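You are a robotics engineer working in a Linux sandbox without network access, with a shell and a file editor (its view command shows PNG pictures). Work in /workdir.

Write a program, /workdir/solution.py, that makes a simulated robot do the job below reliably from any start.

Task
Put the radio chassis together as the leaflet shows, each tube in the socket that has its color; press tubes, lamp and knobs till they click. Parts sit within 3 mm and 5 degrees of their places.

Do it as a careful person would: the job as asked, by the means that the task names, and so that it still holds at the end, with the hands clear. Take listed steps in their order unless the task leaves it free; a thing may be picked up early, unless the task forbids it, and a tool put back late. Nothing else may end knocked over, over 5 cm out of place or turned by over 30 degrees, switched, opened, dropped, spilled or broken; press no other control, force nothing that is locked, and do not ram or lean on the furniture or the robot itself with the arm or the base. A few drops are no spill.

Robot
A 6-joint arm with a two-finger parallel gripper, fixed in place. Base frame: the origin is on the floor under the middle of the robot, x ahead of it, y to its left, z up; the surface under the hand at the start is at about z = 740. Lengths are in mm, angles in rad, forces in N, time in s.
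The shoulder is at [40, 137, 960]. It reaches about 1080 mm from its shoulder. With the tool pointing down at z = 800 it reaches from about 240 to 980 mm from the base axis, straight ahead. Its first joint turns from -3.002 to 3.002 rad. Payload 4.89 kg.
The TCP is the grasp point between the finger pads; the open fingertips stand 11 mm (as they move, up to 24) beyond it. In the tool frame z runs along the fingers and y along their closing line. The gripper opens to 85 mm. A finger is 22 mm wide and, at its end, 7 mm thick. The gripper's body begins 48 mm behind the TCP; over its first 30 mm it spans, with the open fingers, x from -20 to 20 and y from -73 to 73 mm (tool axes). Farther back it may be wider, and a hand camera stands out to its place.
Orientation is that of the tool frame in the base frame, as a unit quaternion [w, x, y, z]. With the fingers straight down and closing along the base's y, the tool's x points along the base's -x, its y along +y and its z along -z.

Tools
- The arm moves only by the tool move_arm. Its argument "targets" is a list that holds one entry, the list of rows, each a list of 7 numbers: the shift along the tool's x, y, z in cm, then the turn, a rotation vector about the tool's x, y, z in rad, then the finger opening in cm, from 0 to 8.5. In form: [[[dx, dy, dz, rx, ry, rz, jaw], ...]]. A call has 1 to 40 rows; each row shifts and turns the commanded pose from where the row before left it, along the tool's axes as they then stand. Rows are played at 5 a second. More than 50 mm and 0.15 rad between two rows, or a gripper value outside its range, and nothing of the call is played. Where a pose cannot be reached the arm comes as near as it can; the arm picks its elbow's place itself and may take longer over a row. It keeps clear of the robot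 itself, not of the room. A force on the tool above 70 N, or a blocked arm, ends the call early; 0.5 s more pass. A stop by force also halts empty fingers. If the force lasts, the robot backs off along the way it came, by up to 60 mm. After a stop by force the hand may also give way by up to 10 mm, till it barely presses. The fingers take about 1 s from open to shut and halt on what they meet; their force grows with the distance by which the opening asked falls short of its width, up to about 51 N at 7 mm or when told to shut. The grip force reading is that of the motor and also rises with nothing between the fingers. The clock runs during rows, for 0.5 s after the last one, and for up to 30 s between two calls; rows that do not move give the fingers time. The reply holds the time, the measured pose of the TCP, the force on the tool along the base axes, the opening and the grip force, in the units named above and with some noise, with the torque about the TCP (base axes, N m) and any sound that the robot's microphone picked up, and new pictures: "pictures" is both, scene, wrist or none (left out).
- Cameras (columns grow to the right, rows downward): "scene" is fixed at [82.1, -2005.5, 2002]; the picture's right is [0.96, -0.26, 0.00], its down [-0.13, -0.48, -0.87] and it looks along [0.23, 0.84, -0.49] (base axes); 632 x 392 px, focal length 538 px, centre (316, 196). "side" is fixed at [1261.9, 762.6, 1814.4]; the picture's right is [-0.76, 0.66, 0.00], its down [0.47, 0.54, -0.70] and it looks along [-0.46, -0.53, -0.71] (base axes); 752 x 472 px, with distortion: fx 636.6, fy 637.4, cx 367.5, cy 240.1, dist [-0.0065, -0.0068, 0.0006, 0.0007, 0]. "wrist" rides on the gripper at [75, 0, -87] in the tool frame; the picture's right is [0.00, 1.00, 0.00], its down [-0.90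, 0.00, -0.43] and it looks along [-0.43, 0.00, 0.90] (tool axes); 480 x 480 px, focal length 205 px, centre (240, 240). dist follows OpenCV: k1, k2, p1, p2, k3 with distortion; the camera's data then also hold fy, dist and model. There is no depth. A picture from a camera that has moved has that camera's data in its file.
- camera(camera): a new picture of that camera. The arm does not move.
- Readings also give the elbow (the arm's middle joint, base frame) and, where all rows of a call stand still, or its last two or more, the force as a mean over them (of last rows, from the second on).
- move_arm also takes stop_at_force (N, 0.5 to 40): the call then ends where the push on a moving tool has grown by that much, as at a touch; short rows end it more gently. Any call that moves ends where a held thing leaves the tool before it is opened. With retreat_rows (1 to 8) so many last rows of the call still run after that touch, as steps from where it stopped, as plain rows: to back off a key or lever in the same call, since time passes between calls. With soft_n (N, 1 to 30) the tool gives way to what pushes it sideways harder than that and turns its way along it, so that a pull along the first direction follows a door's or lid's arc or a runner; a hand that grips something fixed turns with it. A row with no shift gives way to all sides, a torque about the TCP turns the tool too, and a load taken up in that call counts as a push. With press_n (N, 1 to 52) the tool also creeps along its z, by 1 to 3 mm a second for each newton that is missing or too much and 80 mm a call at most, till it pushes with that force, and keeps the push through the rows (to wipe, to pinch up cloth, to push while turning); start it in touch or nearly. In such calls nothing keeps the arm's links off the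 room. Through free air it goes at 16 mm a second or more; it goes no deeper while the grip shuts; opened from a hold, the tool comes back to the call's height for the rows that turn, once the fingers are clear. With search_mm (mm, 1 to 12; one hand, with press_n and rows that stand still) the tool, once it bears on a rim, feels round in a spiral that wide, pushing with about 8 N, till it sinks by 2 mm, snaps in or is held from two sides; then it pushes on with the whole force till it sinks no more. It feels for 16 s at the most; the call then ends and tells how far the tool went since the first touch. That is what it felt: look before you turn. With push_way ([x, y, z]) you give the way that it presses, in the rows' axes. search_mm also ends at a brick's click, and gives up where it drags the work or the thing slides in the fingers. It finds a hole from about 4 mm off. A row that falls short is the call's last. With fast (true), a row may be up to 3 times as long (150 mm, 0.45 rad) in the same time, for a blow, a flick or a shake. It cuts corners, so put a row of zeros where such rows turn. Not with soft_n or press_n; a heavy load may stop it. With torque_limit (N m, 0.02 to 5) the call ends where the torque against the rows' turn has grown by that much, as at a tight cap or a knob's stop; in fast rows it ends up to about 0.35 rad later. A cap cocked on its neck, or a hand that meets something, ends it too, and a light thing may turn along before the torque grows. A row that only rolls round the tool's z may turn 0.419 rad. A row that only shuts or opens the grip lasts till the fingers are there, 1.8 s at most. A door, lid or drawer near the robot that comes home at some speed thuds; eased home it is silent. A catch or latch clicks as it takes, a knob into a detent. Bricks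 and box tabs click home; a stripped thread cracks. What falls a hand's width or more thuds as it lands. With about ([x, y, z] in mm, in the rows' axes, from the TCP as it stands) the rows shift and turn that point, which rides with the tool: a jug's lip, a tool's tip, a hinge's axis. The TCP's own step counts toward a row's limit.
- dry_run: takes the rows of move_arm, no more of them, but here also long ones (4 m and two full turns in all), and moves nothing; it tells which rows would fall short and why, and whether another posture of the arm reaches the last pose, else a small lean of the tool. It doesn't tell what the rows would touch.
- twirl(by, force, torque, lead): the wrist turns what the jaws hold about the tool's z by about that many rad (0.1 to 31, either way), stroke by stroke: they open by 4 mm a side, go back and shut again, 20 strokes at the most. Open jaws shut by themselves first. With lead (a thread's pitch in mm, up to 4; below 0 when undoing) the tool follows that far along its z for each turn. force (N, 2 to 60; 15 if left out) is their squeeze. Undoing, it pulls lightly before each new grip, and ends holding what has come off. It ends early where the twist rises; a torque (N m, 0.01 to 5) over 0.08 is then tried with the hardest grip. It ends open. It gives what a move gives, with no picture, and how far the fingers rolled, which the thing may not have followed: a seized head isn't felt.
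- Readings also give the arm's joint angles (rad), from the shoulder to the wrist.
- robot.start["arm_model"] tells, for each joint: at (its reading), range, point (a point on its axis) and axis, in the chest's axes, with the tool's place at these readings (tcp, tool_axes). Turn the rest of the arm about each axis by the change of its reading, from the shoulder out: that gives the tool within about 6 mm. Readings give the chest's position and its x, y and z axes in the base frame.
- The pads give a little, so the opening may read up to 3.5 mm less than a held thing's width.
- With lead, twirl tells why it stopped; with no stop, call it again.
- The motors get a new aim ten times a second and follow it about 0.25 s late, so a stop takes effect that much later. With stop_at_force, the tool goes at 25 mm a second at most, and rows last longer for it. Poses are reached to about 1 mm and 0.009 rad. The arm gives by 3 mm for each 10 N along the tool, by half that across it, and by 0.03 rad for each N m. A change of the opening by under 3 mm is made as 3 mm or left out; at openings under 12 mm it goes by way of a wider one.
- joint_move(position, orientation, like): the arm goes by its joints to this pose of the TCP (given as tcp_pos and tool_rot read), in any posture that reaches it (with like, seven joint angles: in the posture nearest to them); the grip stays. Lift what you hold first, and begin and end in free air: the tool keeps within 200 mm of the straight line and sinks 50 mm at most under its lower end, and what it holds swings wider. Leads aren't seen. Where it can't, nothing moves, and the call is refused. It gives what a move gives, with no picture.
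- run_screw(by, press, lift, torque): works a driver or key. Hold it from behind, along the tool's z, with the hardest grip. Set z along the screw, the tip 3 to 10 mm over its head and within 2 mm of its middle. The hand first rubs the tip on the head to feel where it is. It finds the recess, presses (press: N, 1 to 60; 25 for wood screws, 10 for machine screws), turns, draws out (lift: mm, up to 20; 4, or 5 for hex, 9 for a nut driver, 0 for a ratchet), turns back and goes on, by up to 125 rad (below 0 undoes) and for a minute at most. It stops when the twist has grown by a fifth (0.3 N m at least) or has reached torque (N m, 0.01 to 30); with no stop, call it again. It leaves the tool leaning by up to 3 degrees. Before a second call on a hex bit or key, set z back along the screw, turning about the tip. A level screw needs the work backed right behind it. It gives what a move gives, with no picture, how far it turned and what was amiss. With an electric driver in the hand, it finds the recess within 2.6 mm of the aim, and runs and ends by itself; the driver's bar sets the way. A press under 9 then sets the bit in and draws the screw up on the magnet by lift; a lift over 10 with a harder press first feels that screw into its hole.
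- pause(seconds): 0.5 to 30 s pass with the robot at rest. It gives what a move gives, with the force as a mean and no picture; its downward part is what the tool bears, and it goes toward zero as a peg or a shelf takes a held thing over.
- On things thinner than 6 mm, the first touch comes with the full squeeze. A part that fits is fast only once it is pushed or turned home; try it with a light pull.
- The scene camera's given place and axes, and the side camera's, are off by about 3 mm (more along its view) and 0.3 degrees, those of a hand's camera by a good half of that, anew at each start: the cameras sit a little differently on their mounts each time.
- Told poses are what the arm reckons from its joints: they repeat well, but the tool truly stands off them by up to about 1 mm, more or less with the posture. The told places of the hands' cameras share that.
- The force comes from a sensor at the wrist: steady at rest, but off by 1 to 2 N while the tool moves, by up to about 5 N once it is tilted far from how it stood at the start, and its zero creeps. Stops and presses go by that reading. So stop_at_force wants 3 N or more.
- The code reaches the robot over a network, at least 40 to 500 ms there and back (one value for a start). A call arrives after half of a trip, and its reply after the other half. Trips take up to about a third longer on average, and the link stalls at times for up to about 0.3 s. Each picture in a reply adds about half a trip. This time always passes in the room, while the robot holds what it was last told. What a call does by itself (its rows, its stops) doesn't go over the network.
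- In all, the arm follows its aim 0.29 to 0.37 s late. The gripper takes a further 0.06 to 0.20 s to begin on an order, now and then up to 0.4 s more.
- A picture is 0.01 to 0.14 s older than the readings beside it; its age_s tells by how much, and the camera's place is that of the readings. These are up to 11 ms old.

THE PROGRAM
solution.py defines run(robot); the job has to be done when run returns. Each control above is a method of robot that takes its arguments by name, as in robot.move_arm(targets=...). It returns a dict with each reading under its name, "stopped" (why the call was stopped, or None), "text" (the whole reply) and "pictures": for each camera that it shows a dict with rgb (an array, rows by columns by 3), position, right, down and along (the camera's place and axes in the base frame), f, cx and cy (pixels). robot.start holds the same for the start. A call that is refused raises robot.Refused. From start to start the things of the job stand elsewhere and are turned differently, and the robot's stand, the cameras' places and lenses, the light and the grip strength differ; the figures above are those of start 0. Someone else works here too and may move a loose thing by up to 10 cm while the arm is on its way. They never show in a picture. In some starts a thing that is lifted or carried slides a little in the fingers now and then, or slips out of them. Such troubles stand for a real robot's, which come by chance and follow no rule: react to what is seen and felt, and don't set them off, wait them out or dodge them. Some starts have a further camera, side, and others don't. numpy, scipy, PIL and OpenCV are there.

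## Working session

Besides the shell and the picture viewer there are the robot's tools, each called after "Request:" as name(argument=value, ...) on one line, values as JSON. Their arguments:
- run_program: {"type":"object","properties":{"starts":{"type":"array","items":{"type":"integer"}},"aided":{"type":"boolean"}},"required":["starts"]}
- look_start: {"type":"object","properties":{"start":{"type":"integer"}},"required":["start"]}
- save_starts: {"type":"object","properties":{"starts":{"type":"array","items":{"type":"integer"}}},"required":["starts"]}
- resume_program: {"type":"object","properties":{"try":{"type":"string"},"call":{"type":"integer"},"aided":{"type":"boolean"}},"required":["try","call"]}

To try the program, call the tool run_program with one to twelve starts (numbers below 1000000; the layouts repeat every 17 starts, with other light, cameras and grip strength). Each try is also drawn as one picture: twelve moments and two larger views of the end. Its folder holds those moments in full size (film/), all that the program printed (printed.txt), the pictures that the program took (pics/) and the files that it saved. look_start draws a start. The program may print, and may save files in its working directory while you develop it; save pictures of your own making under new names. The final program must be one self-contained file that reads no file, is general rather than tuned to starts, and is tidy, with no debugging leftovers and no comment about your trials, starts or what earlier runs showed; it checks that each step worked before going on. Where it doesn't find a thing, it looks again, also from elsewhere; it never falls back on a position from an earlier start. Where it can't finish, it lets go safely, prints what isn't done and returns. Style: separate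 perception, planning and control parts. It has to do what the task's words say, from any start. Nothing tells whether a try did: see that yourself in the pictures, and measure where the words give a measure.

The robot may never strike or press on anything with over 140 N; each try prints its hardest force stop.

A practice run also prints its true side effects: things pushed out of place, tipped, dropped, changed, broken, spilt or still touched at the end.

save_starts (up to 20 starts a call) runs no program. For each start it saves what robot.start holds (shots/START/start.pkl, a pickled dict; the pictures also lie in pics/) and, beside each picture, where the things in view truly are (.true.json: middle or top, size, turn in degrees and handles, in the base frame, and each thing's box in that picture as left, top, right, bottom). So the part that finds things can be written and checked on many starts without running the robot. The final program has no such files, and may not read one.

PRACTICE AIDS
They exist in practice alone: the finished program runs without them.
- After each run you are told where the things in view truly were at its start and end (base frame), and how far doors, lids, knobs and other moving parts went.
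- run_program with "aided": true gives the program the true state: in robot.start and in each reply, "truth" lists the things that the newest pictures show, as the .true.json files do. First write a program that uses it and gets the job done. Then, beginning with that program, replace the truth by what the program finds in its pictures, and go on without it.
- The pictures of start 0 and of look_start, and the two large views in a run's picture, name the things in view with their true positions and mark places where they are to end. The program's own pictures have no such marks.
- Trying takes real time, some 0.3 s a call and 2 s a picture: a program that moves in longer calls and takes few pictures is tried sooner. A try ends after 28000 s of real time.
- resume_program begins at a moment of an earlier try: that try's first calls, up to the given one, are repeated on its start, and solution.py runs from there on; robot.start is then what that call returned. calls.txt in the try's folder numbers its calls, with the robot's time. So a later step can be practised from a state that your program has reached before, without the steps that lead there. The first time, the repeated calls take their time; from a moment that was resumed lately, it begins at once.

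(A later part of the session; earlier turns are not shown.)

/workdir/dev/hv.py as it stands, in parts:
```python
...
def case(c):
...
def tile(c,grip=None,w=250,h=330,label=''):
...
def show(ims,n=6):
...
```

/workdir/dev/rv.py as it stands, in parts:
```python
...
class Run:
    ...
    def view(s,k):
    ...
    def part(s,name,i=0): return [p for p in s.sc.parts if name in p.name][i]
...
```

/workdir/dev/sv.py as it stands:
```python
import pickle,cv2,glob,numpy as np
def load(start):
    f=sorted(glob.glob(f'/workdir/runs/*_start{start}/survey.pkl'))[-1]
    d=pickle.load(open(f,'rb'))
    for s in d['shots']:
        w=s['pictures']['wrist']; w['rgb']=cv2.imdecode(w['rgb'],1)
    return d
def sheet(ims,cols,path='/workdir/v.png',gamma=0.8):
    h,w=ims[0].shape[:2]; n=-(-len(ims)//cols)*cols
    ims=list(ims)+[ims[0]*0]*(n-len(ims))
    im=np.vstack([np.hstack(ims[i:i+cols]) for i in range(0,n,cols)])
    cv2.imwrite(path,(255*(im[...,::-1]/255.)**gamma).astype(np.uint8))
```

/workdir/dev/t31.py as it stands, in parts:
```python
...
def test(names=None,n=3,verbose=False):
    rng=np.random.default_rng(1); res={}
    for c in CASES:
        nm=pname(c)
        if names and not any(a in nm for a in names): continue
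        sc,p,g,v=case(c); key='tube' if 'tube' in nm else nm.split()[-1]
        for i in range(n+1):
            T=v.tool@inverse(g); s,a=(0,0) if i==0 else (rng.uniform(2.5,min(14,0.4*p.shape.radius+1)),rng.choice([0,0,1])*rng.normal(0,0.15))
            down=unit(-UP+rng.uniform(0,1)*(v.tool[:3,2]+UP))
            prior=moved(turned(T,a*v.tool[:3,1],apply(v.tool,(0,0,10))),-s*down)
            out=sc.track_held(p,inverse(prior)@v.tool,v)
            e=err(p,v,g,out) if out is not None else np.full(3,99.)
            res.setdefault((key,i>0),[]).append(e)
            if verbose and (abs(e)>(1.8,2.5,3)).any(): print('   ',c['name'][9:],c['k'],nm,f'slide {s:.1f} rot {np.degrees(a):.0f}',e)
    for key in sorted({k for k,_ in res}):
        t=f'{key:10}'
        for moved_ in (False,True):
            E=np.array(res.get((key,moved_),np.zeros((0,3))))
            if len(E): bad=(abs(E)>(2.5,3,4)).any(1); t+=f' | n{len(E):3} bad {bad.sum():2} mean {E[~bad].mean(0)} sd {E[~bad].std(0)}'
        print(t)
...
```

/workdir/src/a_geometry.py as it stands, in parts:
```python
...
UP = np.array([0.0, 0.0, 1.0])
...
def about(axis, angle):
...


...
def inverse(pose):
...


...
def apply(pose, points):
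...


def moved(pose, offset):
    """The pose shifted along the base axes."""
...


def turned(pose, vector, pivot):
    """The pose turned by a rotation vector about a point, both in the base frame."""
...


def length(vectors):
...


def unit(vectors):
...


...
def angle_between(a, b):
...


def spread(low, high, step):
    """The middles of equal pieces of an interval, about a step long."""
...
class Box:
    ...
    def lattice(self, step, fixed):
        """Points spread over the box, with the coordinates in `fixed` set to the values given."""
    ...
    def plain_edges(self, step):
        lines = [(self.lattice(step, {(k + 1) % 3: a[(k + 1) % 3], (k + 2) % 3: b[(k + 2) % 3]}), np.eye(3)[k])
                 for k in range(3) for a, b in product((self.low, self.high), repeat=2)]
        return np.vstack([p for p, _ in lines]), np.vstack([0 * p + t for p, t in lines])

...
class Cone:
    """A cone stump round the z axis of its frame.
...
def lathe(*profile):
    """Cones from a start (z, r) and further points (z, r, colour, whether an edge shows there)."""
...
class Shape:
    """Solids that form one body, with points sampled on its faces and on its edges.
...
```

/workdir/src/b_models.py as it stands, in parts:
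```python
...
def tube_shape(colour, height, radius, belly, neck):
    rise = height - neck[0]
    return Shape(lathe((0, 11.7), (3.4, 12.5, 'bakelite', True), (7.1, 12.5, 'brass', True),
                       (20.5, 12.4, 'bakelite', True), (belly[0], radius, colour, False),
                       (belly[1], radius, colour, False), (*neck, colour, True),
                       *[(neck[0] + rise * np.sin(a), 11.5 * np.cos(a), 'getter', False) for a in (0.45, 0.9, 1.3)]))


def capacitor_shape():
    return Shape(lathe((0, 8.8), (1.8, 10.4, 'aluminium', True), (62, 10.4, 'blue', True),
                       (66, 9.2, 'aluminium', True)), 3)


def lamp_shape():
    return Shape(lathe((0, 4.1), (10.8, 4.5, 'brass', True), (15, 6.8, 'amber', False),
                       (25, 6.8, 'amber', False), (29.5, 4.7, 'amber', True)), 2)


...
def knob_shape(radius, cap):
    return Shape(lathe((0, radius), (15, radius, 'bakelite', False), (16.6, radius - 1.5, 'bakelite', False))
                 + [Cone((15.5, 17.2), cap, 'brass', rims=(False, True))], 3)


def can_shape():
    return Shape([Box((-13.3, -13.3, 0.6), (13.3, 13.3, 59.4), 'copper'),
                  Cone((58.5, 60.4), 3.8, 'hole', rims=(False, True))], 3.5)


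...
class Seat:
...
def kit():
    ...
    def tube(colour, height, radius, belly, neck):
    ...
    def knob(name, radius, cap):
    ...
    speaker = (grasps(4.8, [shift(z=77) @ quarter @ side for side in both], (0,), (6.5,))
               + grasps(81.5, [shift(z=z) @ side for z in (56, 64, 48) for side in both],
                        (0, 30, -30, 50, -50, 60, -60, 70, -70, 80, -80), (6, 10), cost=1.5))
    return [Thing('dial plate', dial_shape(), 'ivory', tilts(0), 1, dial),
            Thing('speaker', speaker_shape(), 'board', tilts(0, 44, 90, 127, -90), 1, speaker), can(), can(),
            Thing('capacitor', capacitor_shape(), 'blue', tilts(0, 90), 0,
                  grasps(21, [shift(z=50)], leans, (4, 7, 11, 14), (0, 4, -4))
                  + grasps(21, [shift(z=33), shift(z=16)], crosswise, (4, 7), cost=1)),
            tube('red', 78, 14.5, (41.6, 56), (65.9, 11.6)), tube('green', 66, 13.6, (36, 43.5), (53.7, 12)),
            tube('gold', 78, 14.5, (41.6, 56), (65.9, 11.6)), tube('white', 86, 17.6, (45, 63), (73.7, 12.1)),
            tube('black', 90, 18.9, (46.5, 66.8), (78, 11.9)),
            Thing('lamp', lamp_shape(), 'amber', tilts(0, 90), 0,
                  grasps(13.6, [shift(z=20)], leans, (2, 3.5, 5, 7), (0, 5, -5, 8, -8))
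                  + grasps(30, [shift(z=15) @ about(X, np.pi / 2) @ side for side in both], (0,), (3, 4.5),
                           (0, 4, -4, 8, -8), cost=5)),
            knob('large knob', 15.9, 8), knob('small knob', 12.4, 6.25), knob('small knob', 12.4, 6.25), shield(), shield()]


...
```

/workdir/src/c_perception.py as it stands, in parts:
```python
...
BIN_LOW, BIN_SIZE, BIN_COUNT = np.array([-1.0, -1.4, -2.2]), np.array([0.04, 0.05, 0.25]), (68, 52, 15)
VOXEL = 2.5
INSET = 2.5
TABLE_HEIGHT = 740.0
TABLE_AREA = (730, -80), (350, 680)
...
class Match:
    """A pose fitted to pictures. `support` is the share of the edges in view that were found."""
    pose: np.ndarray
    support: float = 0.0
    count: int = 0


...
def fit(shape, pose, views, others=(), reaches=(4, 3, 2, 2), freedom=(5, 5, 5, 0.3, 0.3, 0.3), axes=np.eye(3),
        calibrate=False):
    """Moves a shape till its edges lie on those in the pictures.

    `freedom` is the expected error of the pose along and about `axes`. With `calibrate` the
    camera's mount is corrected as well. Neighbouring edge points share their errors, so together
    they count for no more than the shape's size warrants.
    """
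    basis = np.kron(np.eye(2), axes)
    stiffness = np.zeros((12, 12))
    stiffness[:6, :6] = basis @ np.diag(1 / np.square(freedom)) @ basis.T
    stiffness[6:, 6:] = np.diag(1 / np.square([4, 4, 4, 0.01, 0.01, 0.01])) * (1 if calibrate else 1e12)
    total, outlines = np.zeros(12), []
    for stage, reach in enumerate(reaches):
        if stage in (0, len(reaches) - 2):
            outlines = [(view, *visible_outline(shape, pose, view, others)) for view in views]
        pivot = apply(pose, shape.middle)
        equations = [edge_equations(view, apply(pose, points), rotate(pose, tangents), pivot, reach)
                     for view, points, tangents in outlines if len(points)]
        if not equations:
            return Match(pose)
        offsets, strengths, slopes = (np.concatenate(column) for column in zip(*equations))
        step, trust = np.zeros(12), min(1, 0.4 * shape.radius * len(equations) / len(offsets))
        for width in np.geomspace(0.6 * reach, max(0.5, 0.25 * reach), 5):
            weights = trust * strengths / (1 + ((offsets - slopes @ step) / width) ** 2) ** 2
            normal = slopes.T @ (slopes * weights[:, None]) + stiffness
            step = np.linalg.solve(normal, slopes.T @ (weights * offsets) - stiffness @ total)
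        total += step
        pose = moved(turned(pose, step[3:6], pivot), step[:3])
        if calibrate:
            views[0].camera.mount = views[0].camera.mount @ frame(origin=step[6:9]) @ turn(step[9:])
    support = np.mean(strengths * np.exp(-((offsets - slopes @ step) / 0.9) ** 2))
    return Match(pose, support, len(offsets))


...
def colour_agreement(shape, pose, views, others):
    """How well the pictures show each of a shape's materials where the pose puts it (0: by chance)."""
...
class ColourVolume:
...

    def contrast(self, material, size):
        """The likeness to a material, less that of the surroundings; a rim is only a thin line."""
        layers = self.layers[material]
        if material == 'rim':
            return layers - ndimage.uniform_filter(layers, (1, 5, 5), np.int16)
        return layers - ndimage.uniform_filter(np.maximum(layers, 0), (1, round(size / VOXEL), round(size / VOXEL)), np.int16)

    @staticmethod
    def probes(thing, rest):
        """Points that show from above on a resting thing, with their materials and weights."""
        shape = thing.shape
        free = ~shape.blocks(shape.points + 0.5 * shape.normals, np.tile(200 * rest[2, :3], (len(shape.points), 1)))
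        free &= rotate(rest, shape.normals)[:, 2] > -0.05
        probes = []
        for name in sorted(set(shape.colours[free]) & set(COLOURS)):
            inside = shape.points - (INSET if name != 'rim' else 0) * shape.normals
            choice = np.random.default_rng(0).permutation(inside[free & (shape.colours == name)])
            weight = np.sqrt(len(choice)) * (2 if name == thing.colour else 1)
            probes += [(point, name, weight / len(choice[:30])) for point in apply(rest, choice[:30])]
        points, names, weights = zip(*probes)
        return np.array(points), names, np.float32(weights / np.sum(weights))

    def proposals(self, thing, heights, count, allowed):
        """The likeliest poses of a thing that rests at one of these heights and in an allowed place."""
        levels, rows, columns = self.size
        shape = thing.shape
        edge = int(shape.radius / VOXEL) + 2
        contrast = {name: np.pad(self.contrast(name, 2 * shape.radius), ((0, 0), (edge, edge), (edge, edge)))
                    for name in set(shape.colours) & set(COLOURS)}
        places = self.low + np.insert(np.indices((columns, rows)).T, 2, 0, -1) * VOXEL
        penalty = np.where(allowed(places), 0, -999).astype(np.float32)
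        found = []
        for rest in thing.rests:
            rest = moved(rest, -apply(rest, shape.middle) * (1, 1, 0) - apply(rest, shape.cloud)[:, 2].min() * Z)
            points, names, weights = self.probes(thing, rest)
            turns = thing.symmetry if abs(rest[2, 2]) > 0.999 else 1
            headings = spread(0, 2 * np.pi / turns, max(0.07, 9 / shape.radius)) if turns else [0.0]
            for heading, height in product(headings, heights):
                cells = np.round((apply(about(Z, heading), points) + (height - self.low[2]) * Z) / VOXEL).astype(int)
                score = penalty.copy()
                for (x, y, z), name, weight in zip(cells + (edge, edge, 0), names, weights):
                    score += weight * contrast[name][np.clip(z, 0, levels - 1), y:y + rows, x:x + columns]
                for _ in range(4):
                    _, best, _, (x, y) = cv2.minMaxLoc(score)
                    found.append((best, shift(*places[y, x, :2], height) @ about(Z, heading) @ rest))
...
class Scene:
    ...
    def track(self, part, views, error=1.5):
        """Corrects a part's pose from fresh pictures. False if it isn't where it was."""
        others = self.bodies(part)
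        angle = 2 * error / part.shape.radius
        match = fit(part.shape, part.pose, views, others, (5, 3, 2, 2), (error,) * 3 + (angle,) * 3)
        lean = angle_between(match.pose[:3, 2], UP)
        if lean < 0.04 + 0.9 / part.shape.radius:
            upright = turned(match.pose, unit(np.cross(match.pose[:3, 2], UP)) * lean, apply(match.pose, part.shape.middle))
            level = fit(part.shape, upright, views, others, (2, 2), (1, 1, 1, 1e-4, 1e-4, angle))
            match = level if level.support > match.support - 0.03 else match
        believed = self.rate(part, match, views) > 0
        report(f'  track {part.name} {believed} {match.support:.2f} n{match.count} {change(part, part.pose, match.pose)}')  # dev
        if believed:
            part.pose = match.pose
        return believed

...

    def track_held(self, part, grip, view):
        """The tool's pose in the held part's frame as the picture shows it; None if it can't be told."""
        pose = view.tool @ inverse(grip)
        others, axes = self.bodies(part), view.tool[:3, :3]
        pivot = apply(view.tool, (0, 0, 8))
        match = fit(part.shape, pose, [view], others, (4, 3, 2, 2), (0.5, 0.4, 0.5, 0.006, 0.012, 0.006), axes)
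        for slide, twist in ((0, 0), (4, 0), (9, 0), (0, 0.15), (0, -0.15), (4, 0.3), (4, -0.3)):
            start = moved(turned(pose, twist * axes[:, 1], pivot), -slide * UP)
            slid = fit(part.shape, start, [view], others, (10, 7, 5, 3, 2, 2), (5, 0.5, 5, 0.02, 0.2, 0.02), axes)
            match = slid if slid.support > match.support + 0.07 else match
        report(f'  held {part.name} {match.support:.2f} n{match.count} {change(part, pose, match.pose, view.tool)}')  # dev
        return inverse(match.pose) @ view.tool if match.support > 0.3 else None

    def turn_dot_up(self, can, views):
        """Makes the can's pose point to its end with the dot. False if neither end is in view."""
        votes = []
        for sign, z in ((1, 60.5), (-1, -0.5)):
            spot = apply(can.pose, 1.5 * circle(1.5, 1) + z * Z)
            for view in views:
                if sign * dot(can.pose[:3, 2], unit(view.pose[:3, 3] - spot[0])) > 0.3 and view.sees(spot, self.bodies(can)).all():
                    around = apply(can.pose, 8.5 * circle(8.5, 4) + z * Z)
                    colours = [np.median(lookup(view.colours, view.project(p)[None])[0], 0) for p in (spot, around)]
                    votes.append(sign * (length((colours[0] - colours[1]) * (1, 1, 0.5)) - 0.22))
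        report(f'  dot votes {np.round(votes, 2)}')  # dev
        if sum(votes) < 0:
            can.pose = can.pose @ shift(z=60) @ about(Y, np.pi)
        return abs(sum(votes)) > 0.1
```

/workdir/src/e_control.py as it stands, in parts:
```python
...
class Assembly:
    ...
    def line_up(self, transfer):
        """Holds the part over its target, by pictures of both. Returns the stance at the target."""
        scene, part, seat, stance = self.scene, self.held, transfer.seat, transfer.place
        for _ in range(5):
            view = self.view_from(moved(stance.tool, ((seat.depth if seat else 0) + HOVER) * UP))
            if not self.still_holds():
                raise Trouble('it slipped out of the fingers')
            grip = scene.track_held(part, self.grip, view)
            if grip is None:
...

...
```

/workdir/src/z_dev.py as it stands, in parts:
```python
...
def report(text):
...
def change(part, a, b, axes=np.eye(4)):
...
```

View /workdir/v.png

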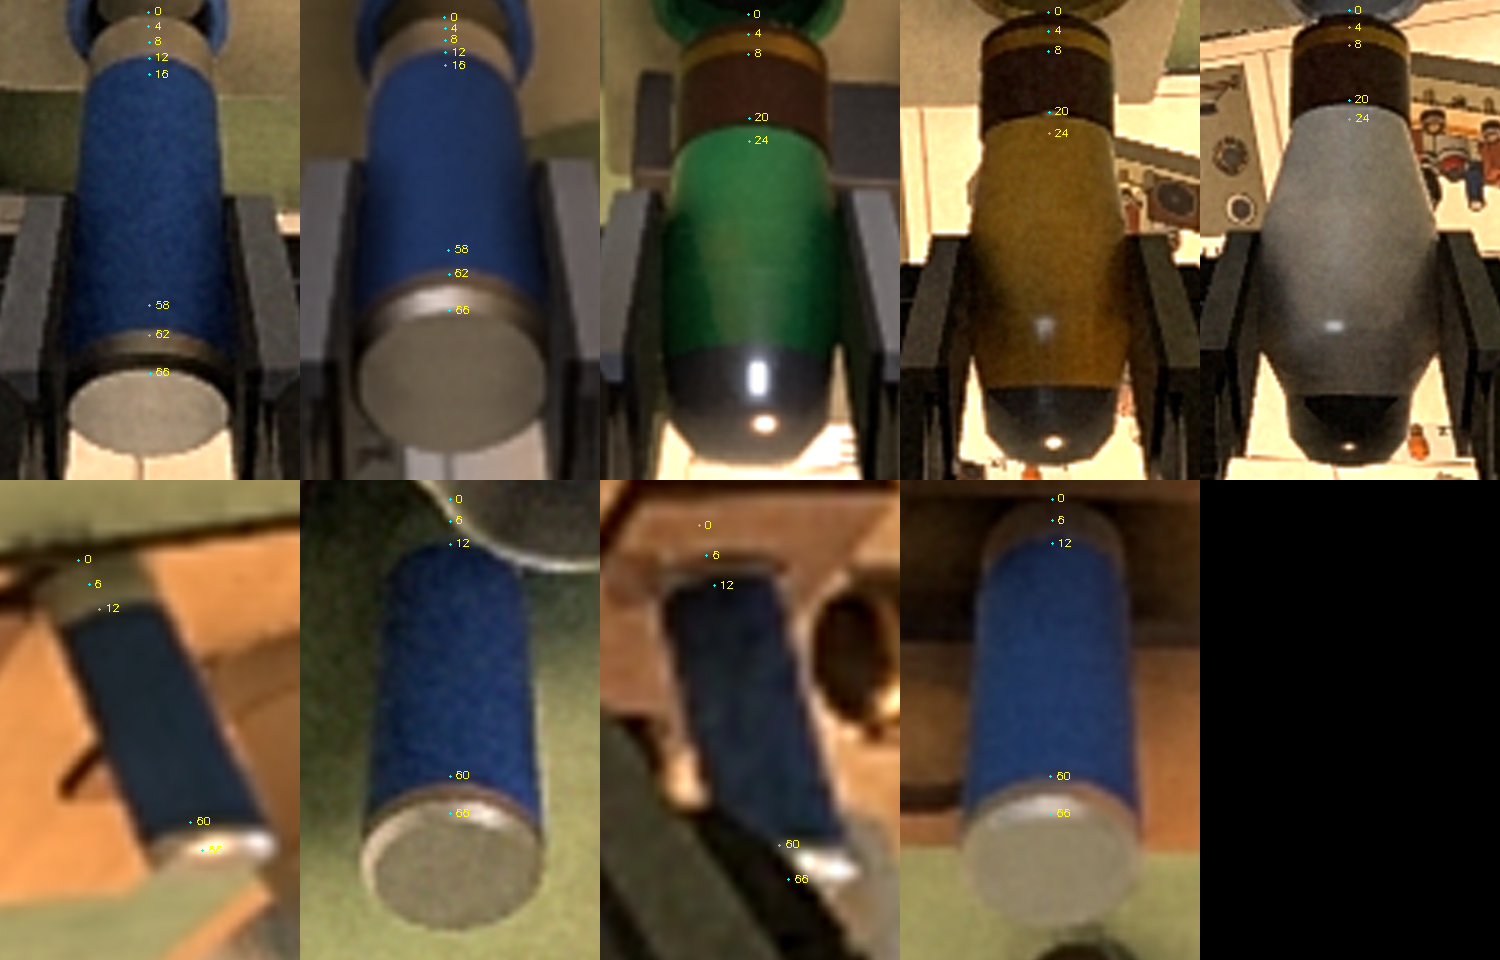

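```bash
cd /workdir && python - <<'E'
p='src/b_models.py'; s=open(p).read()
s=s.replace('''(3.4, 12.5, 'bakelite', True), (7.1, 12.5, 'brass', True),
                       (20.5, 12.4, 'bakelite', True)''','''(3.3, 12.5, 'bakelite', True), (7.2, 12.5, 'brass', True),
                       (21.2, 12.4, 'bakelite', True)''').replace('11.5 * np.cos(a)','12.2 * np.cos(a)')
s=s.replace('''    return Shape(lathe((0, 8.8), (1.8, 10.4, 'aluminium', True), (62, 10.4, 'blue', True),
                       (66, 9.2, 'aluminium', True)), 3)''','''    return Shape(lathe((0, 9.5), (1, 10.4, 'aluminium', False), (11.6, 10.4, 'aluminium', True), (61, 10.4, 'blue', True),
                       (63.5, 10.4, 'aluminium', False), (65.5, 9.2, 'aluminium', True)), 3)''')
s=s.replace("(10.8, 4.5, 'brass', True), (15, 6.8, 'amber', False)","(10.8, 4.6, 'brass', True), (15.6, 6.8, 'amber', False)")
s=s.replace('''(15, radius, 'bakelite', False), (16.6, radius - 1.5, 'bakelite', False))
                 + [Cone((15.5, 17.2), cap''','''(15.2, radius, 'bakelite', False), (17, radius - 1.7, 'bakelite', False))
                 + [Cone((15.5, 17.6), cap''')
s=s.replace("knob('large knob', 15.9, 8)","knob('large knob', 15.9, 8.15)")
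s=s.replace("(13.3, 13.3, 59.4), 'copper')","(13.3, 13.3, 59.2), 'copper')").replace("'hole', rims=(False, True))], 3.5)","'hole', rims=(False, True))], 3.5, 2.2)")
s=s.replace("tube('green', 66, 13.6, (36, 43.5), (53.7, 12))","tube('green', 66.4, 13.2, (36, 43.5), (53.7, 12))").replace("(45, 63), (73.7, 12.1))","(44, 63), (74, 11.7))")
open(p,'w').write(s)
p='src/a_geometry.py'; s=open(p).read()
s=s.replace('''        lines = [(self.lattice(step, {(k + 1) % 3: a[(k + 1) % 3], (k + 2) % 3: b[(k + 2) % 3]}), np.eye(3)[k])
                 for k in range(3) for a, b in product((self.low, self.high), repeat=2)]''','''        steps = np.clip((self.high - self.low) / 3, 1.5, step)
        lines = [(self.lattice(steps[k], {(k + 1) % 3: a[(k + 1) % 3], (k + 2) % 3: b[(k + 2) % 3]}), np.eye(3)[k])
                 for k in range(3) for a, b in product((self.low, self.high), repeat=2)]''')
open(p,'w').write(s)
p='src/c_perception.py'; s=open(p).read()
s=s.replace('''        calibrate=False):''','''        fixed=np.zeros(3), calibrate=False):''')
s=s.replace('''    `freedom` is the expected error of the pose along and about `axes`. With `calibrate` the
    camera's mount is corrected as well. Neighbouring edge points share their errors, so together
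    they count for no more than the shape's size warrants.''','''    `freedom` is the expected error of the pose along and about `axes`. Edges that only tell about
    the direction `fixed` count little. With `calibrate` the camera's mount is corrected as well.
    Neighbouring edge points share their errors, so together they count for no more than the
    shape's size warrants.''')
s=s.replace('''        step, trust = np.zeros(12), min(1, 0.4 * shape.radius * len(equations) / len(offsets))
''','''        emphasis = 1 - 0.9 * (unit(slopes[:, :3]) @ fixed) ** 2
        step, trust = np.zeros(12), emphasis * min(1, 0.4 * shape.radius * len(equations) / emphasis.sum())
''')
s=s.replace("support = np.mean(strengths * np.exp(-((offsets - slopes @ step) / 0.9) ** 2))","support = np.average(strengths * np.exp(-((offsets - slopes @ step) / 0.9) ** 2), weights=emphasis)")
a=s.index('    def track_held'); b=s.index('    def turn_dot_up')
s=s[:a]+'''    def track_held(self, part, grip, view):
        """The tool's pose in the held part's frame as the picture shows it; None if it can't be told.

        A part that has moved in the fingers has slid downward and turned about their closing line.
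        """
        shape, pose = part.shape, view.tool @ inverse(grip)
        closing, pads = view.tool[:3, 1], apply(view.tool, (0, 0, 10))
        down = unit(view.tool[:3, 2] - UP + UP @ closing * closing)
        axes = np.stack([np.cross(closing, down), closing, down], 1)
        across = 1.0 + 6 * angle_between(down, -UP)

        def worth(match):
            return match.support + P['col'] * colour_agreement(shape, match.pose, [view], [])

        best = fit(shape, pose, [view], [], (3, 2, 2), (0.5, 0.4, 0.5, 0.006, 0.015, 0.006), axes, closing)
        most = worth(best)
        size = max(length(apply(pose, shape.cloud) - pads))
        for slide, swing in product(np.arange(0, min(17, 0.5 * size), 3), np.arange(-5, 6) * min(0.1, 3.5 / size)):
            start = moved(turned(pose, swing * closing, pads), slide * down)
            match = fit(shape, start, [view], [], (4, 3, 2), (across * P['across'], 0.4, 3, 0.008, 0.06, 0.008), axes, closing)
            change_ = length(apply(match.pose, shape.cloud[::20]) - apply(pose, shape.cloud[::20])).mean()
            handicap = P['h0'] + P['h1'] * change_
            if match.support > best.support - 0.1 and (value := worth(match) - handicap) > most:
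                best, most = match, value
        report(f'  held {part.name} {best.support:.2f} n{best.count} {change(part, pose, best.pose, view.tool)}')  # dev
        return inverse(best.pose) @ view.tool if best.support > 0.3 else None

'''+s[b:]
s=s.replace("VOXEL = 2.5\n","VOXEL = 2.5\nP = dict(col=0.1, across=1.0, h0=0.04, h1=0.004)  # dev\n")
open(p,'w').write(s)
E
cd dev; python t31.py
```

```text
can        | n 16 bad  2 mean [ 0.12 -0.27 -0.45] sd [0.57 0.72 1.17] | n 48 bad  5 mean [ 0.12 -0.25 -0.16] sd [0.57 1.   1.81]
capacitor  | n  7 bad  0 mean [-0.19 -0.56  0.32] sd [0.21 0.68 0.26] | n 21 bad  0 mean [-0.23 -0.62  0.41] sd [0.37 0.8  0.36]
knob       | n 18 bad  0 mean [-0.05  0.01  0.01] sd [0.2  0.45 0.32] | n 54 bad  4 mean [-0.07  0.24 -0.33] sd [0.51 0.73 1.07]
lamp       | n  2 bad  0 mean [-0.03 -0.02 -0.01] sd [0.04 0.03 0.01] | n  6 bad  0 mean [-0.12  0.25 -0.37] sd [0.7  0.82 0.88]
plate      | n  5 bad  0 mean [ 0.23 -0.06 -0.18] sd [0.22 0.05 0.08] | n 15 bad  0 mean [ 0.2  -0.28 -0.27] sd [0.26 0.27 0.45]
shield     | n 12 bad  0 mean [0.04 0.08 0.05] sd [0.11 0.35 0.21] | n 36 bad  3 mean [-0.02  0.15  0.12] sd [0.48 0.56 0.65]
speaker    | n  7 bad  0 mean [0.03 0.25 0.18] sd [0.25 0.32 0.27] | n 21 bad  0 mean [0.02 0.26 0.33] sd [0.7  0.51 0.72]
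tube       | n 32 bad  2 mean [ 0.06 -0.08  0.07] sd [0.62 0.46 0.92] | n 96 bad 15 mean [ 0.14 -0.16  0.04] sd [0.77 0.88 1.5 ]
149.80268621444702
```

```bash
cd /workdir/dev; (python t31.py tube v > o1.txt & python t31.py can,knob,shield v > o2.txt; wait); cat o1.txt o2.txt
```

```text
    102 80 red tube slide 13.6 rot -0 [-10.21   1.28   8.01]
    102 80 red tube slide 9.7 rot 0 [2.21 4.58 9.5 ]
    205 63 white tube slide 9.9 rot 7 [ 0.31  0.9  -4.41]
    207 70 red tube slide 11.3 rot 2 [ 0.81  3.34 -2.64]
    209 61 black tube slide 13.3 rot 0 [ 0.74  1.25 -4.32]
    209 66 white tube slide 13.7 rot -10 [ 2.23 -1.74 -0.51]
    209 71 green tube slide 14.0 rot 0 [-2.64  7.65 11.38]
    209 71 green tube slide 11.8 rot 0 [-2.63 12.87 12.96]
    209 71 green tube slide 11.2 rot 0 [-2.89 12.9  13.42]
    209 77 red tube slide 10.9 rot -9 [ 0.06 -2.39  3.92]
    212 87 white tube slide 10.2 rot -17 [12.99 -0.46 -9.81]
    212 96 green tube slide 0.0 rot 0 [-3.07 -1.72  1.81]
    212 96 green tube slide 6.9 rot -0 [-2.21  8.11  4.85]
    212 96 green tube slide 7.3 rot -0 [ 7.12 -0.49 -8.72]
    212 96 green tube slide 6.1 rot -0 [-2.96 -2.5   1.29]
    212 102 red tube slide 13.6 rot 0 [-5.06 13.86 16.61]
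    212 102 red tube slide 4.0 rot 0 [1.22 2.83 1.93]
    212 102 red tube slide 7.3 rot -0 [0.45 1.44 3.69]
    213 52 black tube slide 0.0 rot 0 [ 3.97  1.22 -4.26]
    213 52 black tube slide 8.8 rot 0 [ 3.37  2.37 -4.93]
    213 52 black tube slide 9.1 rot -0 [ 3.04  2.78 -5.24]
    213 52 black tube slide 3.1 rot -0 [ 3.59  1.77 -4.29]
    213 63 green tube slide 0.0 rot 0 [-0.78  0.63  3.29]
    213 63 green tube slide 3.2 rot -0 [-0.58  0.5   3.33]
    213 63 green tube slide 3.4 rot -0 [-0.57  0.49  3.28]
    213 63 green tube slide 11.8 rot -0 [ 0.27 -0.25  3.41]
    213 73 red tube slide 8.4 rot -7 [2.89 6.14 0.21]
tube       | n 32 bad  2 mean [ 0.06 -0.08  0.07] sd [0.62 0.46 0.92] | n 96 bad 17 mean [-0.01 -0.16  0.47] sd [0.75 0.84 1.27]
64.35409879684448
    102 128 small knob slide 3.2 rot 2 [ 0.96  0.71 -3.21]
    205 52 coil can slide 0.0 rot 0 [ 1.3  -3.28 -0.  ]
    205 52 coil can slide 5.7 rot 0 [ 1.25 -3.27  0.01]
    205 52 coil can slide 10.8 rot 0 [ 1.72 -3.51  0.13]
    205 52 coil can slide 9.9 rot 7 [ 1.34 -2.73 -3.35]
    205 156 large knob slide 6.0 rot -3 [0.97 2.86 1.93]
    205 161 large knob slide 5.4 rot 0 [ 0.01  1.33 -5.73]
    205 161 large knob slide 6.9 rot 2 [-2.92  0.62 -3.31]
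    205 169 large knob slide 6.7 rot -3 [ 0.78  1.02 -3.4 ]
    205 169 large knob slide 7.4 rot 0 [-2.42  0.29 -0.76]
    205 175 large knob slide 7.9 rot 0 [-2.84  0.14 -0.39]
    207 68 coil can slide 13.7 rot -10 [ 0.41 -2.9   3.08]
    207 44 coil can slide 10.9 rot -9 [ 1.51 -3.41 -4.12]
    207 85 shield slide 10.2 rot -17 [ 5.22 -2.56 -3.23]
    209 50 coil can slide 7.3 rot -0 [-14.27  -3.72  18.05]
    212 48 coil can slide 8.1 rot -14 [ 0.9  -2.56  2.13]
    212 71 coil can slide 0.0 rot 0 [  4.46  -8.56 -18.71]
    212 71 coil can slide 10.3 rot -10 [ 2.6  -4.99 -6.69]
    212 76 coil can slide 13.8 rot -6 [-0.4  -0.3   3.47]
    212 76 coil can slide 6.9 rot -0 [-0.85 -0.03  3.31]
can        | n 16 bad  2 mean [ 0.12 -0.27 -0.45] sd [0.57 0.72 1.17] | n 48 bad  5 mean [ 0.24 -0.39  0.21] sd [0.6  1.02 1.68]
knob       | n 18 bad  0 mean [-0.05  0.01  0.01] sd [0.2  0.45 0.32] | n 54 bad  3 mean [ 0.01  0.13 -0.21] sd [0.57 0.75 1.03]
shield     | n 12 bad  0 mean [0.04 0.08 0.05] sd [0.11 0.35 0.21] | n 36 bad  1 mean [ 0.14  0.07 -0.02] sd [0.42 0.52 0.36]
60.275490522384644
```

```bash
cd /workdir/dev && python - <<'E'
from t31 import *
ims=[];ims2=[]
for nm,k in (('212',71),('209',50),('212',96),('213',52),('209',71),('212',102)):
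    c=[c for c in D if c['name'][9:]==nm and c['k']==k][-1]; sc,p,g,v=case(c); out=sc.track_held(p,g,v)
    ims.append(tile(c,h=400)); ims2.append(tile(c,out,h=400,label='fit'))
    ax=v.tool[:3,1]
    for G in (g,out):
        T=v.tool@inverse(G); m=fit(p.shape,T,[v],[],(2,2),(0.3,0.3,0.3,0.004,0.004,0.004),fixed=ax); print(nm,k,f'{m.support:.2f} n{m.count} col {colour_agreement(p.shape,T,[v],[]):.2f}',end=' | ')
    print(c['nxt'])
show(ims+ims2)
E
```

```text
212 71 0.48 n71 col 1.28 | 212 71 0.64 n44 col 1.46 | DOWN [-0.06  0.19 -0.23]
209 50 0.50 n62 col 2.57 | 209 50 0.75 n62 col 2.58 | held coil can 0.67 n86 foot [ 0. -0. -0.] deg [ 0. -0. -0.]
212 96 0.33 n44 col 2.50 | 212 96 0.59 n43 col 2.46 | held green tube 0.56 n47 foot [ 1.4 -0.   1. ] deg [0.  1.7 0. ]
213 52 0.26 n86 col 1.74 | 213 52 0.50 n87 col 2.07 | held black tube 0.55 n83 foot [ 0. -0.  0.] deg [ 0.  0. -0.]
209 71 0.39 n73 col 1.64 | 209 71 0.48 n75 col 1.73 | held green tube 0.53 n69 foot [-0. -0. -0.] deg [ 0. -0.  0.]
212 102 0.55 n82 col 0.93 | 212 102 0.56 n82 col 0.90 | DOWN [-0.31  0.25  0.29]
```

View /workdir/v.png

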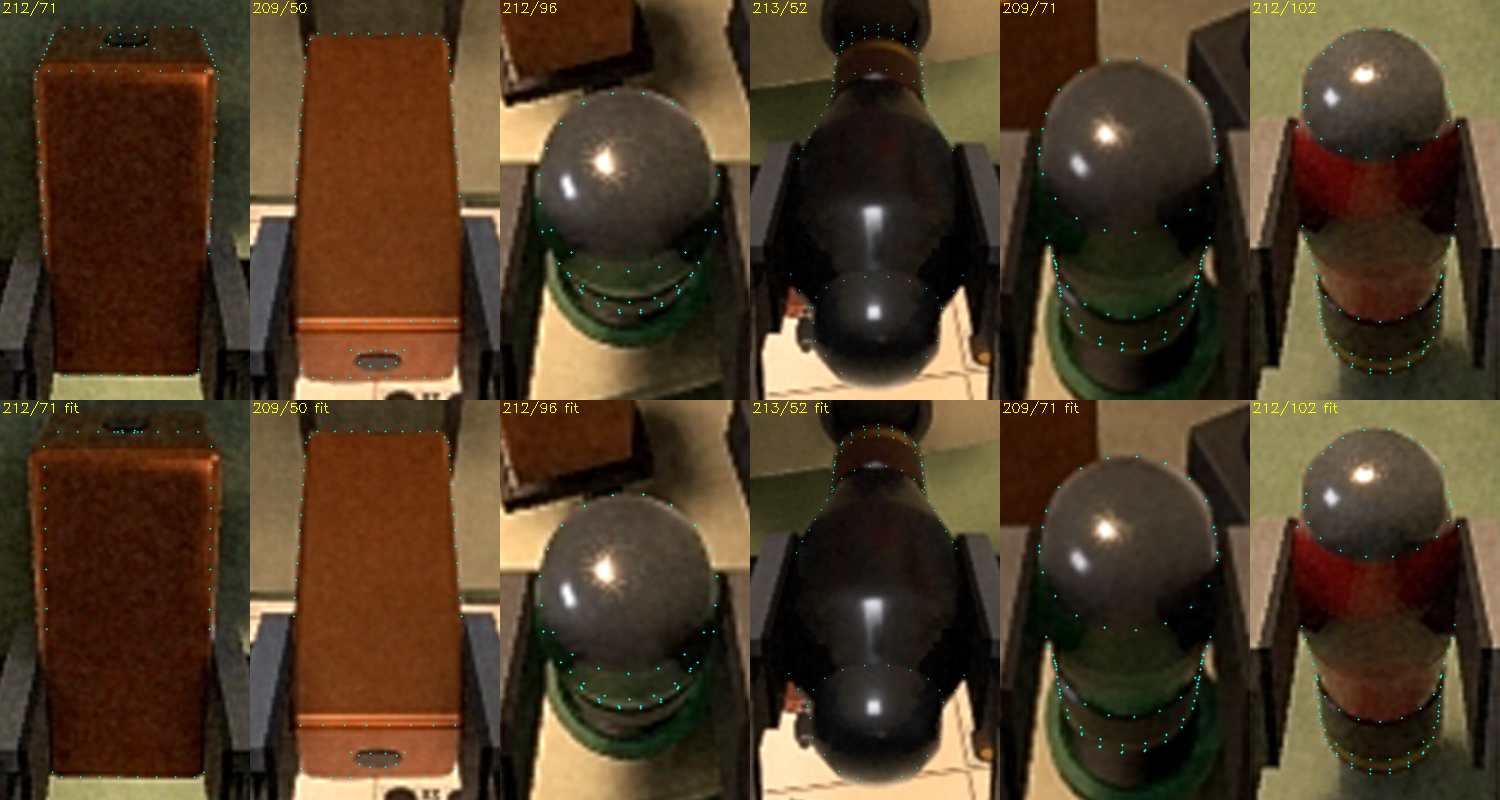

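```bash
cd /workdir && python - <<'E'
p='src/c_perception.py'; s=open(p).read()
s=s.replace("    return Match(pose, support, len(offsets))","    return Match(pose, support, emphasis.sum())").replace("    count: int = 0","    count: float = 0.0")
s=s.replace('''            return match.support + P['col'] * colour_agreement(shape, match.pose, [view], [])

        best = fit(''','''            edges = (match.support - 0.25) * min(match.count / max(steady.count, 1), 1.2)
            return edges + P['col'] * colour_agreement(shape, match.pose, [view], [])

        best = steady = fit(''')
s=s.replace("n{match.count}","n{match.count:.0f}").replace("n{best.count}","n{best.count:.0f}")
open(p,'w').write(s)
E
cd dev; sed -i "s/REAL={/REAL={('213',52),('205',52),/" t31.py; cat > t33.py <<'E'
from t31 import *
import lib
lib.P.update(eval(sys.argv[1])); print(lib.P); test()
E
(python t33.py "{}" > o1.txt; python t33.py "dict(col=0.2)" >> o1.txt) & (python t33.py "dict(across=0.6)" > o2.txt; python t33.py "dict(h0=0.06,h1=0.002)" >> o2.txt); wait; cat o1.txt o2.txt | cut -c1-150
```

```text
{'col': 0.1, 'across': 1.0, 'h0': 0.04, 'h1': 0.004}
can        | n 15 bad  0 mean [ 0.14 -0.27 -0.35] sd [0.56 0.68 1.27] | n 45 bad  3 mean [ 0.09 -0.18 -0.52] sd [0.62 0.84 1.79]
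capacitor  | n  7 bad  0 mean [-0.15 -0.53  0.27] sd [0.17 0.69 0.23] | n 21 bad  1 mean [-0.05 -0.98  0.65] sd [0.45 0.71 0.68]
knob       | n 18 bad  0 mean [-0.05  0.01  0.01] sd [0.2  0.45 0.32] | n 54 bad  0 mean [-0.12  0.16  0.03] sd [0.74 0.8  1.04]
lamp       | n  2 bad  0 mean [-0.03 -0.02 -0.01] sd [0.04 0.03 0.01] | n  6 bad  0 mean [-1.    1.1  -0.51] sd [0.6  0.89 0.79]
plate      | n  5 bad  0 mean [ 0.23 -0.06 -0.18] sd [0.22 0.05 0.08] | n 15 bad  0 mean [ 0.22 -0.19 -0.21] sd [0.26 0.22 0.42]
shield     | n 12 bad  0 mean [0.04 0.08 0.05] sd [0.11 0.35 0.21] | n 36 bad  1 mean [0.15 0.05 0.02] sd [0.46 0.61 0.62]
speaker    | n  7 bad  0 mean [0.03 0.25 0.18] sd [0.25 0.32 0.27] | n 21 bad  0 mean [0.09 0.12 0.4 ] sd [0.59 0.58 0.37]
tube       | n 31 bad  1 mean [ 0.04 -0.09  0.12] sd [0.6  0.46 0.9 ] | n 93 bad 19 mean [-0.01 -0.14  0.16] sd [0.72 0.86 1.28]
{'col': 0.2, 'across': 1.0, 'h0': 0.04, 'h1': 0.004}
can        | n 15 bad  0 mean [ 0.14 -0.34 -0.53] sd [0.56 0.72 1.22] | n 45 bad  1 mean [ 0.05 -0.14 -0.46] sd [0.62 0.82 1.69]
capacitor  | n  7 bad  0 mean [-0.19 -0.56  0.32] sd [0.21 0.68 0.26] | n 21 bad  1 mean [-0.05 -0.98  0.65] sd [0.45 0.71 0.68]
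knob       | n 18 bad  0 mean [-0.05  0.01  0.01] sd [0.2  0.45 0.32] | n 54 bad  0 mean [-0.13  0.18  0.03] sd [0.73 0.79 1.04]
lamp       | n  2 bad  0 mean [-0.03 -0.02 -0.01] sd [0.04 0.03 0.01] | n  6 bad  0 mean [-0.77  0.79 -0.51] sd [0.55 0.79 0.79]
plate      | n  5 bad  0 mean [ 0.23 -0.06 -0.18] sd [0.22 0.05 0.08] | n 15 bad  0 mean [ 0.22 -0.2  -0.18] sd [0.26 0.21 0.41]
shield     | n 12 bad  0 mean [0.04 0.08 0.05] sd [0.11 0.35 0.21] | n 36 bad  1 mean [0.15 0.05 0.02] sd [0.46 0.61 0.62]
speaker    | n  7 bad  0 mean [0.03 0.25 0.18] sd [0.25 0.32 0.27] | n 21 bad  0 mean [0.07 0.14 0.4 ] sd [0.61 0.59 0.38]
tube       | n 31 bad  1 mean [ 0.06 -0.1   0.11] sd [0.59 0.47 0.9 ] | n 93 bad 18 mean [ 0.02 -0.13  0.15] sd [0.74 0.86 1.26]
{'col': 0.1, 'across': 0.6, 'h0': 0.04, 'h1': 0.004}
can        | n 15 bad  0 mean [ 0.18 -0.33 -0.7 ] sd [0.57 0.79 1.1 ] | n 45 bad  2 mean [ 0.12 -0.05 -0.47] sd [0.52 0.92 1.63]
capacitor  | n  7 bad  0 mean [-0.17 -0.5   0.26] sd [0.14 0.6  0.23] | n 21 bad  2 mean [-0.1  -0.92  0.61] sd [0.44 0.76 0.61]
knob       | n 18 bad  0 mean [-0.05  0.03  0.02] sd [0.12 0.45 0.32] | n 54 bad  0 mean [-0.04  0.14  0.04] sd [0.74 0.82 1.03]
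lamp       | n  2 bad  0 mean [-0.03 -0.02 -0.01] sd [0.04 0.03 0.01] | n  6 bad  0 mean [-0.6   0.91 -0.41] sd [0.95 1.03 0.71]
plate      | n  5 bad  0 mean [ 0.23 -0.06 -0.18] sd [0.22 0.05 0.08] | n 15 bad  1 mean [ 0.23 -0.2  -0.21] sd [0.26 0.21 0.41]
shield     | n 12 bad  0 mean [-0.04  0.14  0.08] sd [0.16 0.36 0.34] | n 36 bad  1 mean [0.12 0.05 0.03] sd [0.5  0.67 0.64]
speaker    | n  7 bad  0 mean [0.01 0.26 0.2 ] sd [0.23 0.36 0.31] | n 21 bad  0 mean [0.17 0.12 0.32] sd [0.71 0.67 0.55]
tube       | n 31 bad  1 mean [ 0.04 -0.09  0.11] sd [0.62 0.46 0.88] | n 93 bad 18 mean [ 0.04 -0.2   0.29] sd [0.71 0.75 1.22]
{'col': 0.1, 'across': 1.0, 'h0': 0.06, 'h1': 0.002}
can        | n 15 bad  0 mean [ 0.11 -0.33 -0.56] sd [0.55 0.73 1.21] | n 45 bad  4 mean [ 0.12 -0.18 -0.55] sd [0.6  0.85 1.8 ]
capacitor  | n  7 bad  0 mean [-0.11 -0.5   0.2 ] sd [0.09 0.71 0.18] | n 21 bad  2 mean [-0.03 -0.94  0.52] sd [0.45 0.71 0.34]
knob       | n 18 bad  0 mean [-0.05  0.03  0.  ] sd [0.2  0.44 0.32] | n 54 bad  0 mean [-0.1   0.14  0.03] sd [0.74 0.8  1.04]
lamp       | n  2 bad  0 mean [-0.03 -0.02 -0.01] sd [0.04 0.03 0.01] | n  6 bad  0 mean [-0.77  0.79 -0.51] sd [0.55 0.79 0.79]
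plate      | n  5 bad  0 mean [ 0.23 -0.06 -0.18] sd [0.22 0.05 0.08] | n 15 bad  0 mean [ 0.22 -0.23 -0.19] sd [0.26 0.22 0.41]
shield     | n 12 bad  0 mean [0.03 0.11 0.03] sd [0.12 0.31 0.19] | n 36 bad  1 mean [0.15 0.02 0.02] sd [0.47 0.61 0.62]
speaker    | n  7 bad  0 mean [0.06 0.13 0.08] sd [0.18 0.21 0.13] | n 21 bad  0 mean [0.15 0.09 0.37] sd [0.62 0.62 0.41]
tube       | n 31 bad  1 mean [ 0.08 -0.04  0.03] sd [0.56 0.44 0.86] | n 93 bad 18 mean [ 0.01 -0.13  0.14] sd [0.74 0.86 1.27]
```

```bash
cd /workdir && python - <<'E'
p='src/c_perception.py'; s=open(p).read()
s=s.replace("P = dict(col=0.1, across=1.0, h0=0.04, h1=0.004)  # dev\n","")
a=s.index('    def track_held'); b=s.index('    def turn_dot_up')
s=s[:a]+'''    @staticmethod
    def track_held(part, grip, view, pick):
        """The tool's pose in the held part's frame as the picture shows it; None if it can't be told.

        A part that has moved in the fingers has swung about their closing line, and has slid the
        way that was down at some time since the tool was at `pick`.
        """
        shape, pose, tool = part.shape, view.tool @ inverse(grip), view.tool
        cloud, pads, closing = apply(pose, shape.cloud), apply(tool, (0, 0, 10)), tool[:3, 1]
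        size = length(cloud - pads).max()
        best = steady = fit(shape, pose, [view], [], (3, 2, 2), (0.5, 0.4, 0.5, 0.006, 0.015, 0.006), tool[:3, :3], closing)

        def worth(match):
            edges = (match.support - 0.25) * min(match.count / max(steady.count, 1), 1.2)
            return edges + 0.2 * colour_agreement(shape, match.pose, [view], [])

        most = worth(steady) + 0.05
        slants = spread(*sorted(np.arctan2(-at[2, 0], -at[2, 2]) for at in (pick, tool)), 0.5)
        swings = np.arange(-5, 6) * min(0.1, 3.5 / size)
        for slant, slide, swing in product(slants, np.arange(0, min(17, 0.5 * size), 3), swings):
            axes = (tool @ about(Y, slant))[:3, :3]
            start = moved(turned(pose, swing * closing, pads), slide * axes[:, 2])
            match = fit(shape, start, [view], [], (4, 3, 2), (1.2, 0.4, 3, 0.008, 0.06, 0.008), axes, closing)
            handicap = 0.003 * length(apply(match.pose, shape.cloud) - cloud).mean()
            if match.support > best.support - 0.1 and (value := worth(match) - handicap) > most:
                best, most = match, value
        report(f'  held {part.name} {best.support:.2f} n{best.count:.0f} {change(part, pose, best.pose, view.tool)}')  # dev
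        return inverse(best.pose) @ tool if best.support > 0.3 else None

'''+s[b:]
open(p,'w').write(s)
p='src/e_control.py'; s=open(p).read()
s=s.replace("grip = scene.track_held(part, self.grip, view)","grip = scene.track_held(part, self.grip, view, self.taken_from.pick.tool)")
open(p,'w').write(s)
p='dev/t31.py'; s=open(p).read()
s=s.replace("out=sc.track_held(p,inverse(prior)@v.tool,v)","sl=np.arctan2(-v.tool[2,0],-v.tool[2,2]); out=sc.track_held(p,inverse(prior)@v.tool,v,v.tool@about(Y,sl+np.sign(sl)*(np.pi/2-abs(sl))) if abs(sl)>0.4 else v.tool)")
open(p,'w').write(s)
E
cd dev; (python t31.py tube v > o1.txt & python t31.py can,knob,shield,lamp,speak,capa v > o2.txt; wait); cat o1.txt o2.txt
```

```text
    102 80 red tube slide 13.6 rot -0 [1.56 2.85 0.71]
    102 84 red tube slide 12.2 rot -1 [ 1.17  3.36 -2.83]
    207 65 green tube slide 13.7 rot 2 [-2.03  2.56 -2.44]
    207 70 red tube slide 11.3 rot 2 [ 0.76  3.44 -2.66]
    209 61 black tube slide 13.3 rot 0 [ 0.88  1.7  -5.64]
    209 71 green tube slide 14.0 rot 0 [ 9.61  6.07 -5.53]
    209 71 green tube slide 11.8 rot 0 [1.91 2.39 0.19]
    209 71 green tube slide 11.2 rot 0 [2.24 3.97 0.79]
    212 96 green tube slide 0.0 rot 0 [-2.91 -2.18  1.34]
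    212 96 green tube slide 6.9 rot -0 [-3.23 -3.42  1.52]
    212 96 green tube slide 7.3 rot -0 [-3.11 -1.09  1.93]
    212 96 green tube slide 6.1 rot -0 [-2.95 -2.64  1.28]
    213 63 green tube slide 0.0 rot 0 [-0.79  0.64  3.29]
    213 63 green tube slide 7.1 rot 0 [ 0.08 -0.34  3.04]
    213 63 green tube slide 9.2 rot -0 [-0.11 -0.03  3.13]
    213 63 green tube slide 4.1 rot -0 [-0.66  0.6   3.22]
    213 67 green tube slide 0.0 rot 0 [ 0.77 -0.79  3.6 ]
    213 67 green tube slide 3.2 rot -0 [ 0.52 -0.56  3.44]
    213 67 green tube slide 3.4 rot -0 [ 0.64 -0.72  3.63]
    213 67 green tube slide 11.8 rot -0 [-1.89  2.57 -0.75]
    213 73 red tube slide 4.5 rot 0 [2.54 5.34 0.13]
    213 73 red tube slide 8.2 rot 0 [2.62 5.58 0.19]
tube       | n 31 bad  1 mean [ 0.12 -0.11  0.18] sd [0.64 0.46 1.08] | n 93 bad 10 mean [ 0.   -0.02  0.27] sd [0.77 0.89 1.38]
99.85601758956909
    102 118 speaker slide 8.6 rot -14 [ 35.67  19.68 -26.14]
    102 128 small knob slide 3.4 rot 6 [ 1.03  0.91 -4.29]
    205 88 shield slide 8.8 rot -8 [ 1.89 -0.92 -1.16]
    205 148 small knob slide 6.0 rot -1 [-1.14  1.64  4.36]
    205 156 large knob slide 5.4 rot 0 [1.16 3.85 3.29]
    205 156 large knob slide 8.1 rot -10 [0.9  2.64 1.63]
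    205 161 large knob slide 8.3 rot 0 [-2.94 -0.   -0.49]
    205 169 large knob slide 4.7 rot -9 [-2.42  0.26 -0.38]
    205 175 large knob slide 7.0 rot 0 [-2.65  0.18 -0.44]
    207 68 coil can slide 10.2 rot -17 [ 0.61 -3.54  3.34]
    209 50 coil can slide 13.8 rot -6 [-1.14  0.42  3.7 ]
    209 87 shield slide 13.6 rot 2 [-1.91  3.44 -1.63]
    212 76 coil can slide 0.0 rot 0 [-0.25 -0.47  3.66]
    212 76 coil can slide 4.1 rot 0 [-0.24 -0.36  3.51]
    212 76 coil can slide 7.5 rot 0 [-9.38  3.11 21.42]
    212 116 shield slide 13.3 rot -11 [ 4.78 -2.15 -3.19]
    212 152 small knob slide 6.3 rot -8 [-0.21 -0.76  3.54]
    213 83 shield slide 12.1 rot 0 [ 1.9  -2.34 -1.06]
    213 83 shield slide 8.6 rot -7 [ 0.93 -4.72  2.65]
    213 124 small knob slide 4.1 rot -24 [-0.03 -0.67  5.03]
can        | n 15 bad  0 mean [ 0.28 -0.43 -0.27] sd [0.59 0.68 1.5 ] | n 45 bad  2 mean [ 0.13 -0.14 -0.33] sd [0.68 0.82 1.7 ]
capacitor  | n  7 bad  0 mean [-0.17 -0.46  0.23] sd [0.18 0.61 0.2 ] | n 21 bad  0 mean [-0.17 -0.75  0.44] sd [0.32 0.66 0.24]
knob       | n 18 bad  0 mean [-0.06  0.01  0.  ] sd [0.24 0.44 0.32] | n 54 bad  6 mean [-0.16  0.13 -0.02] sd [0.56 0.72 1.03]
lamp       | n  2 bad  0 mean [-0.03 -0.02 -0.01] sd [0.04 0.03 0.01] | n  6 bad  0 mean [-0.01  0.03 -0.1 ] sd [0.4  0.18 0.11]
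shield     | n 12 bad  0 mean [0.07 0.09 0.01] sd [0.2  0.3  0.15] | n 36 bad  3 mean [ 0.21  0.   -0.13] sd [0.75 0.66 0.46]
speaker    | n  7 bad  0 mean [0.07 0.21 0.14] sd [0.3  0.26 0.23] | n 21 bad  1 mean [-0.11  0.35  0.49] sd [0.71 0.52 0.6 ]
97.79695248603821
```

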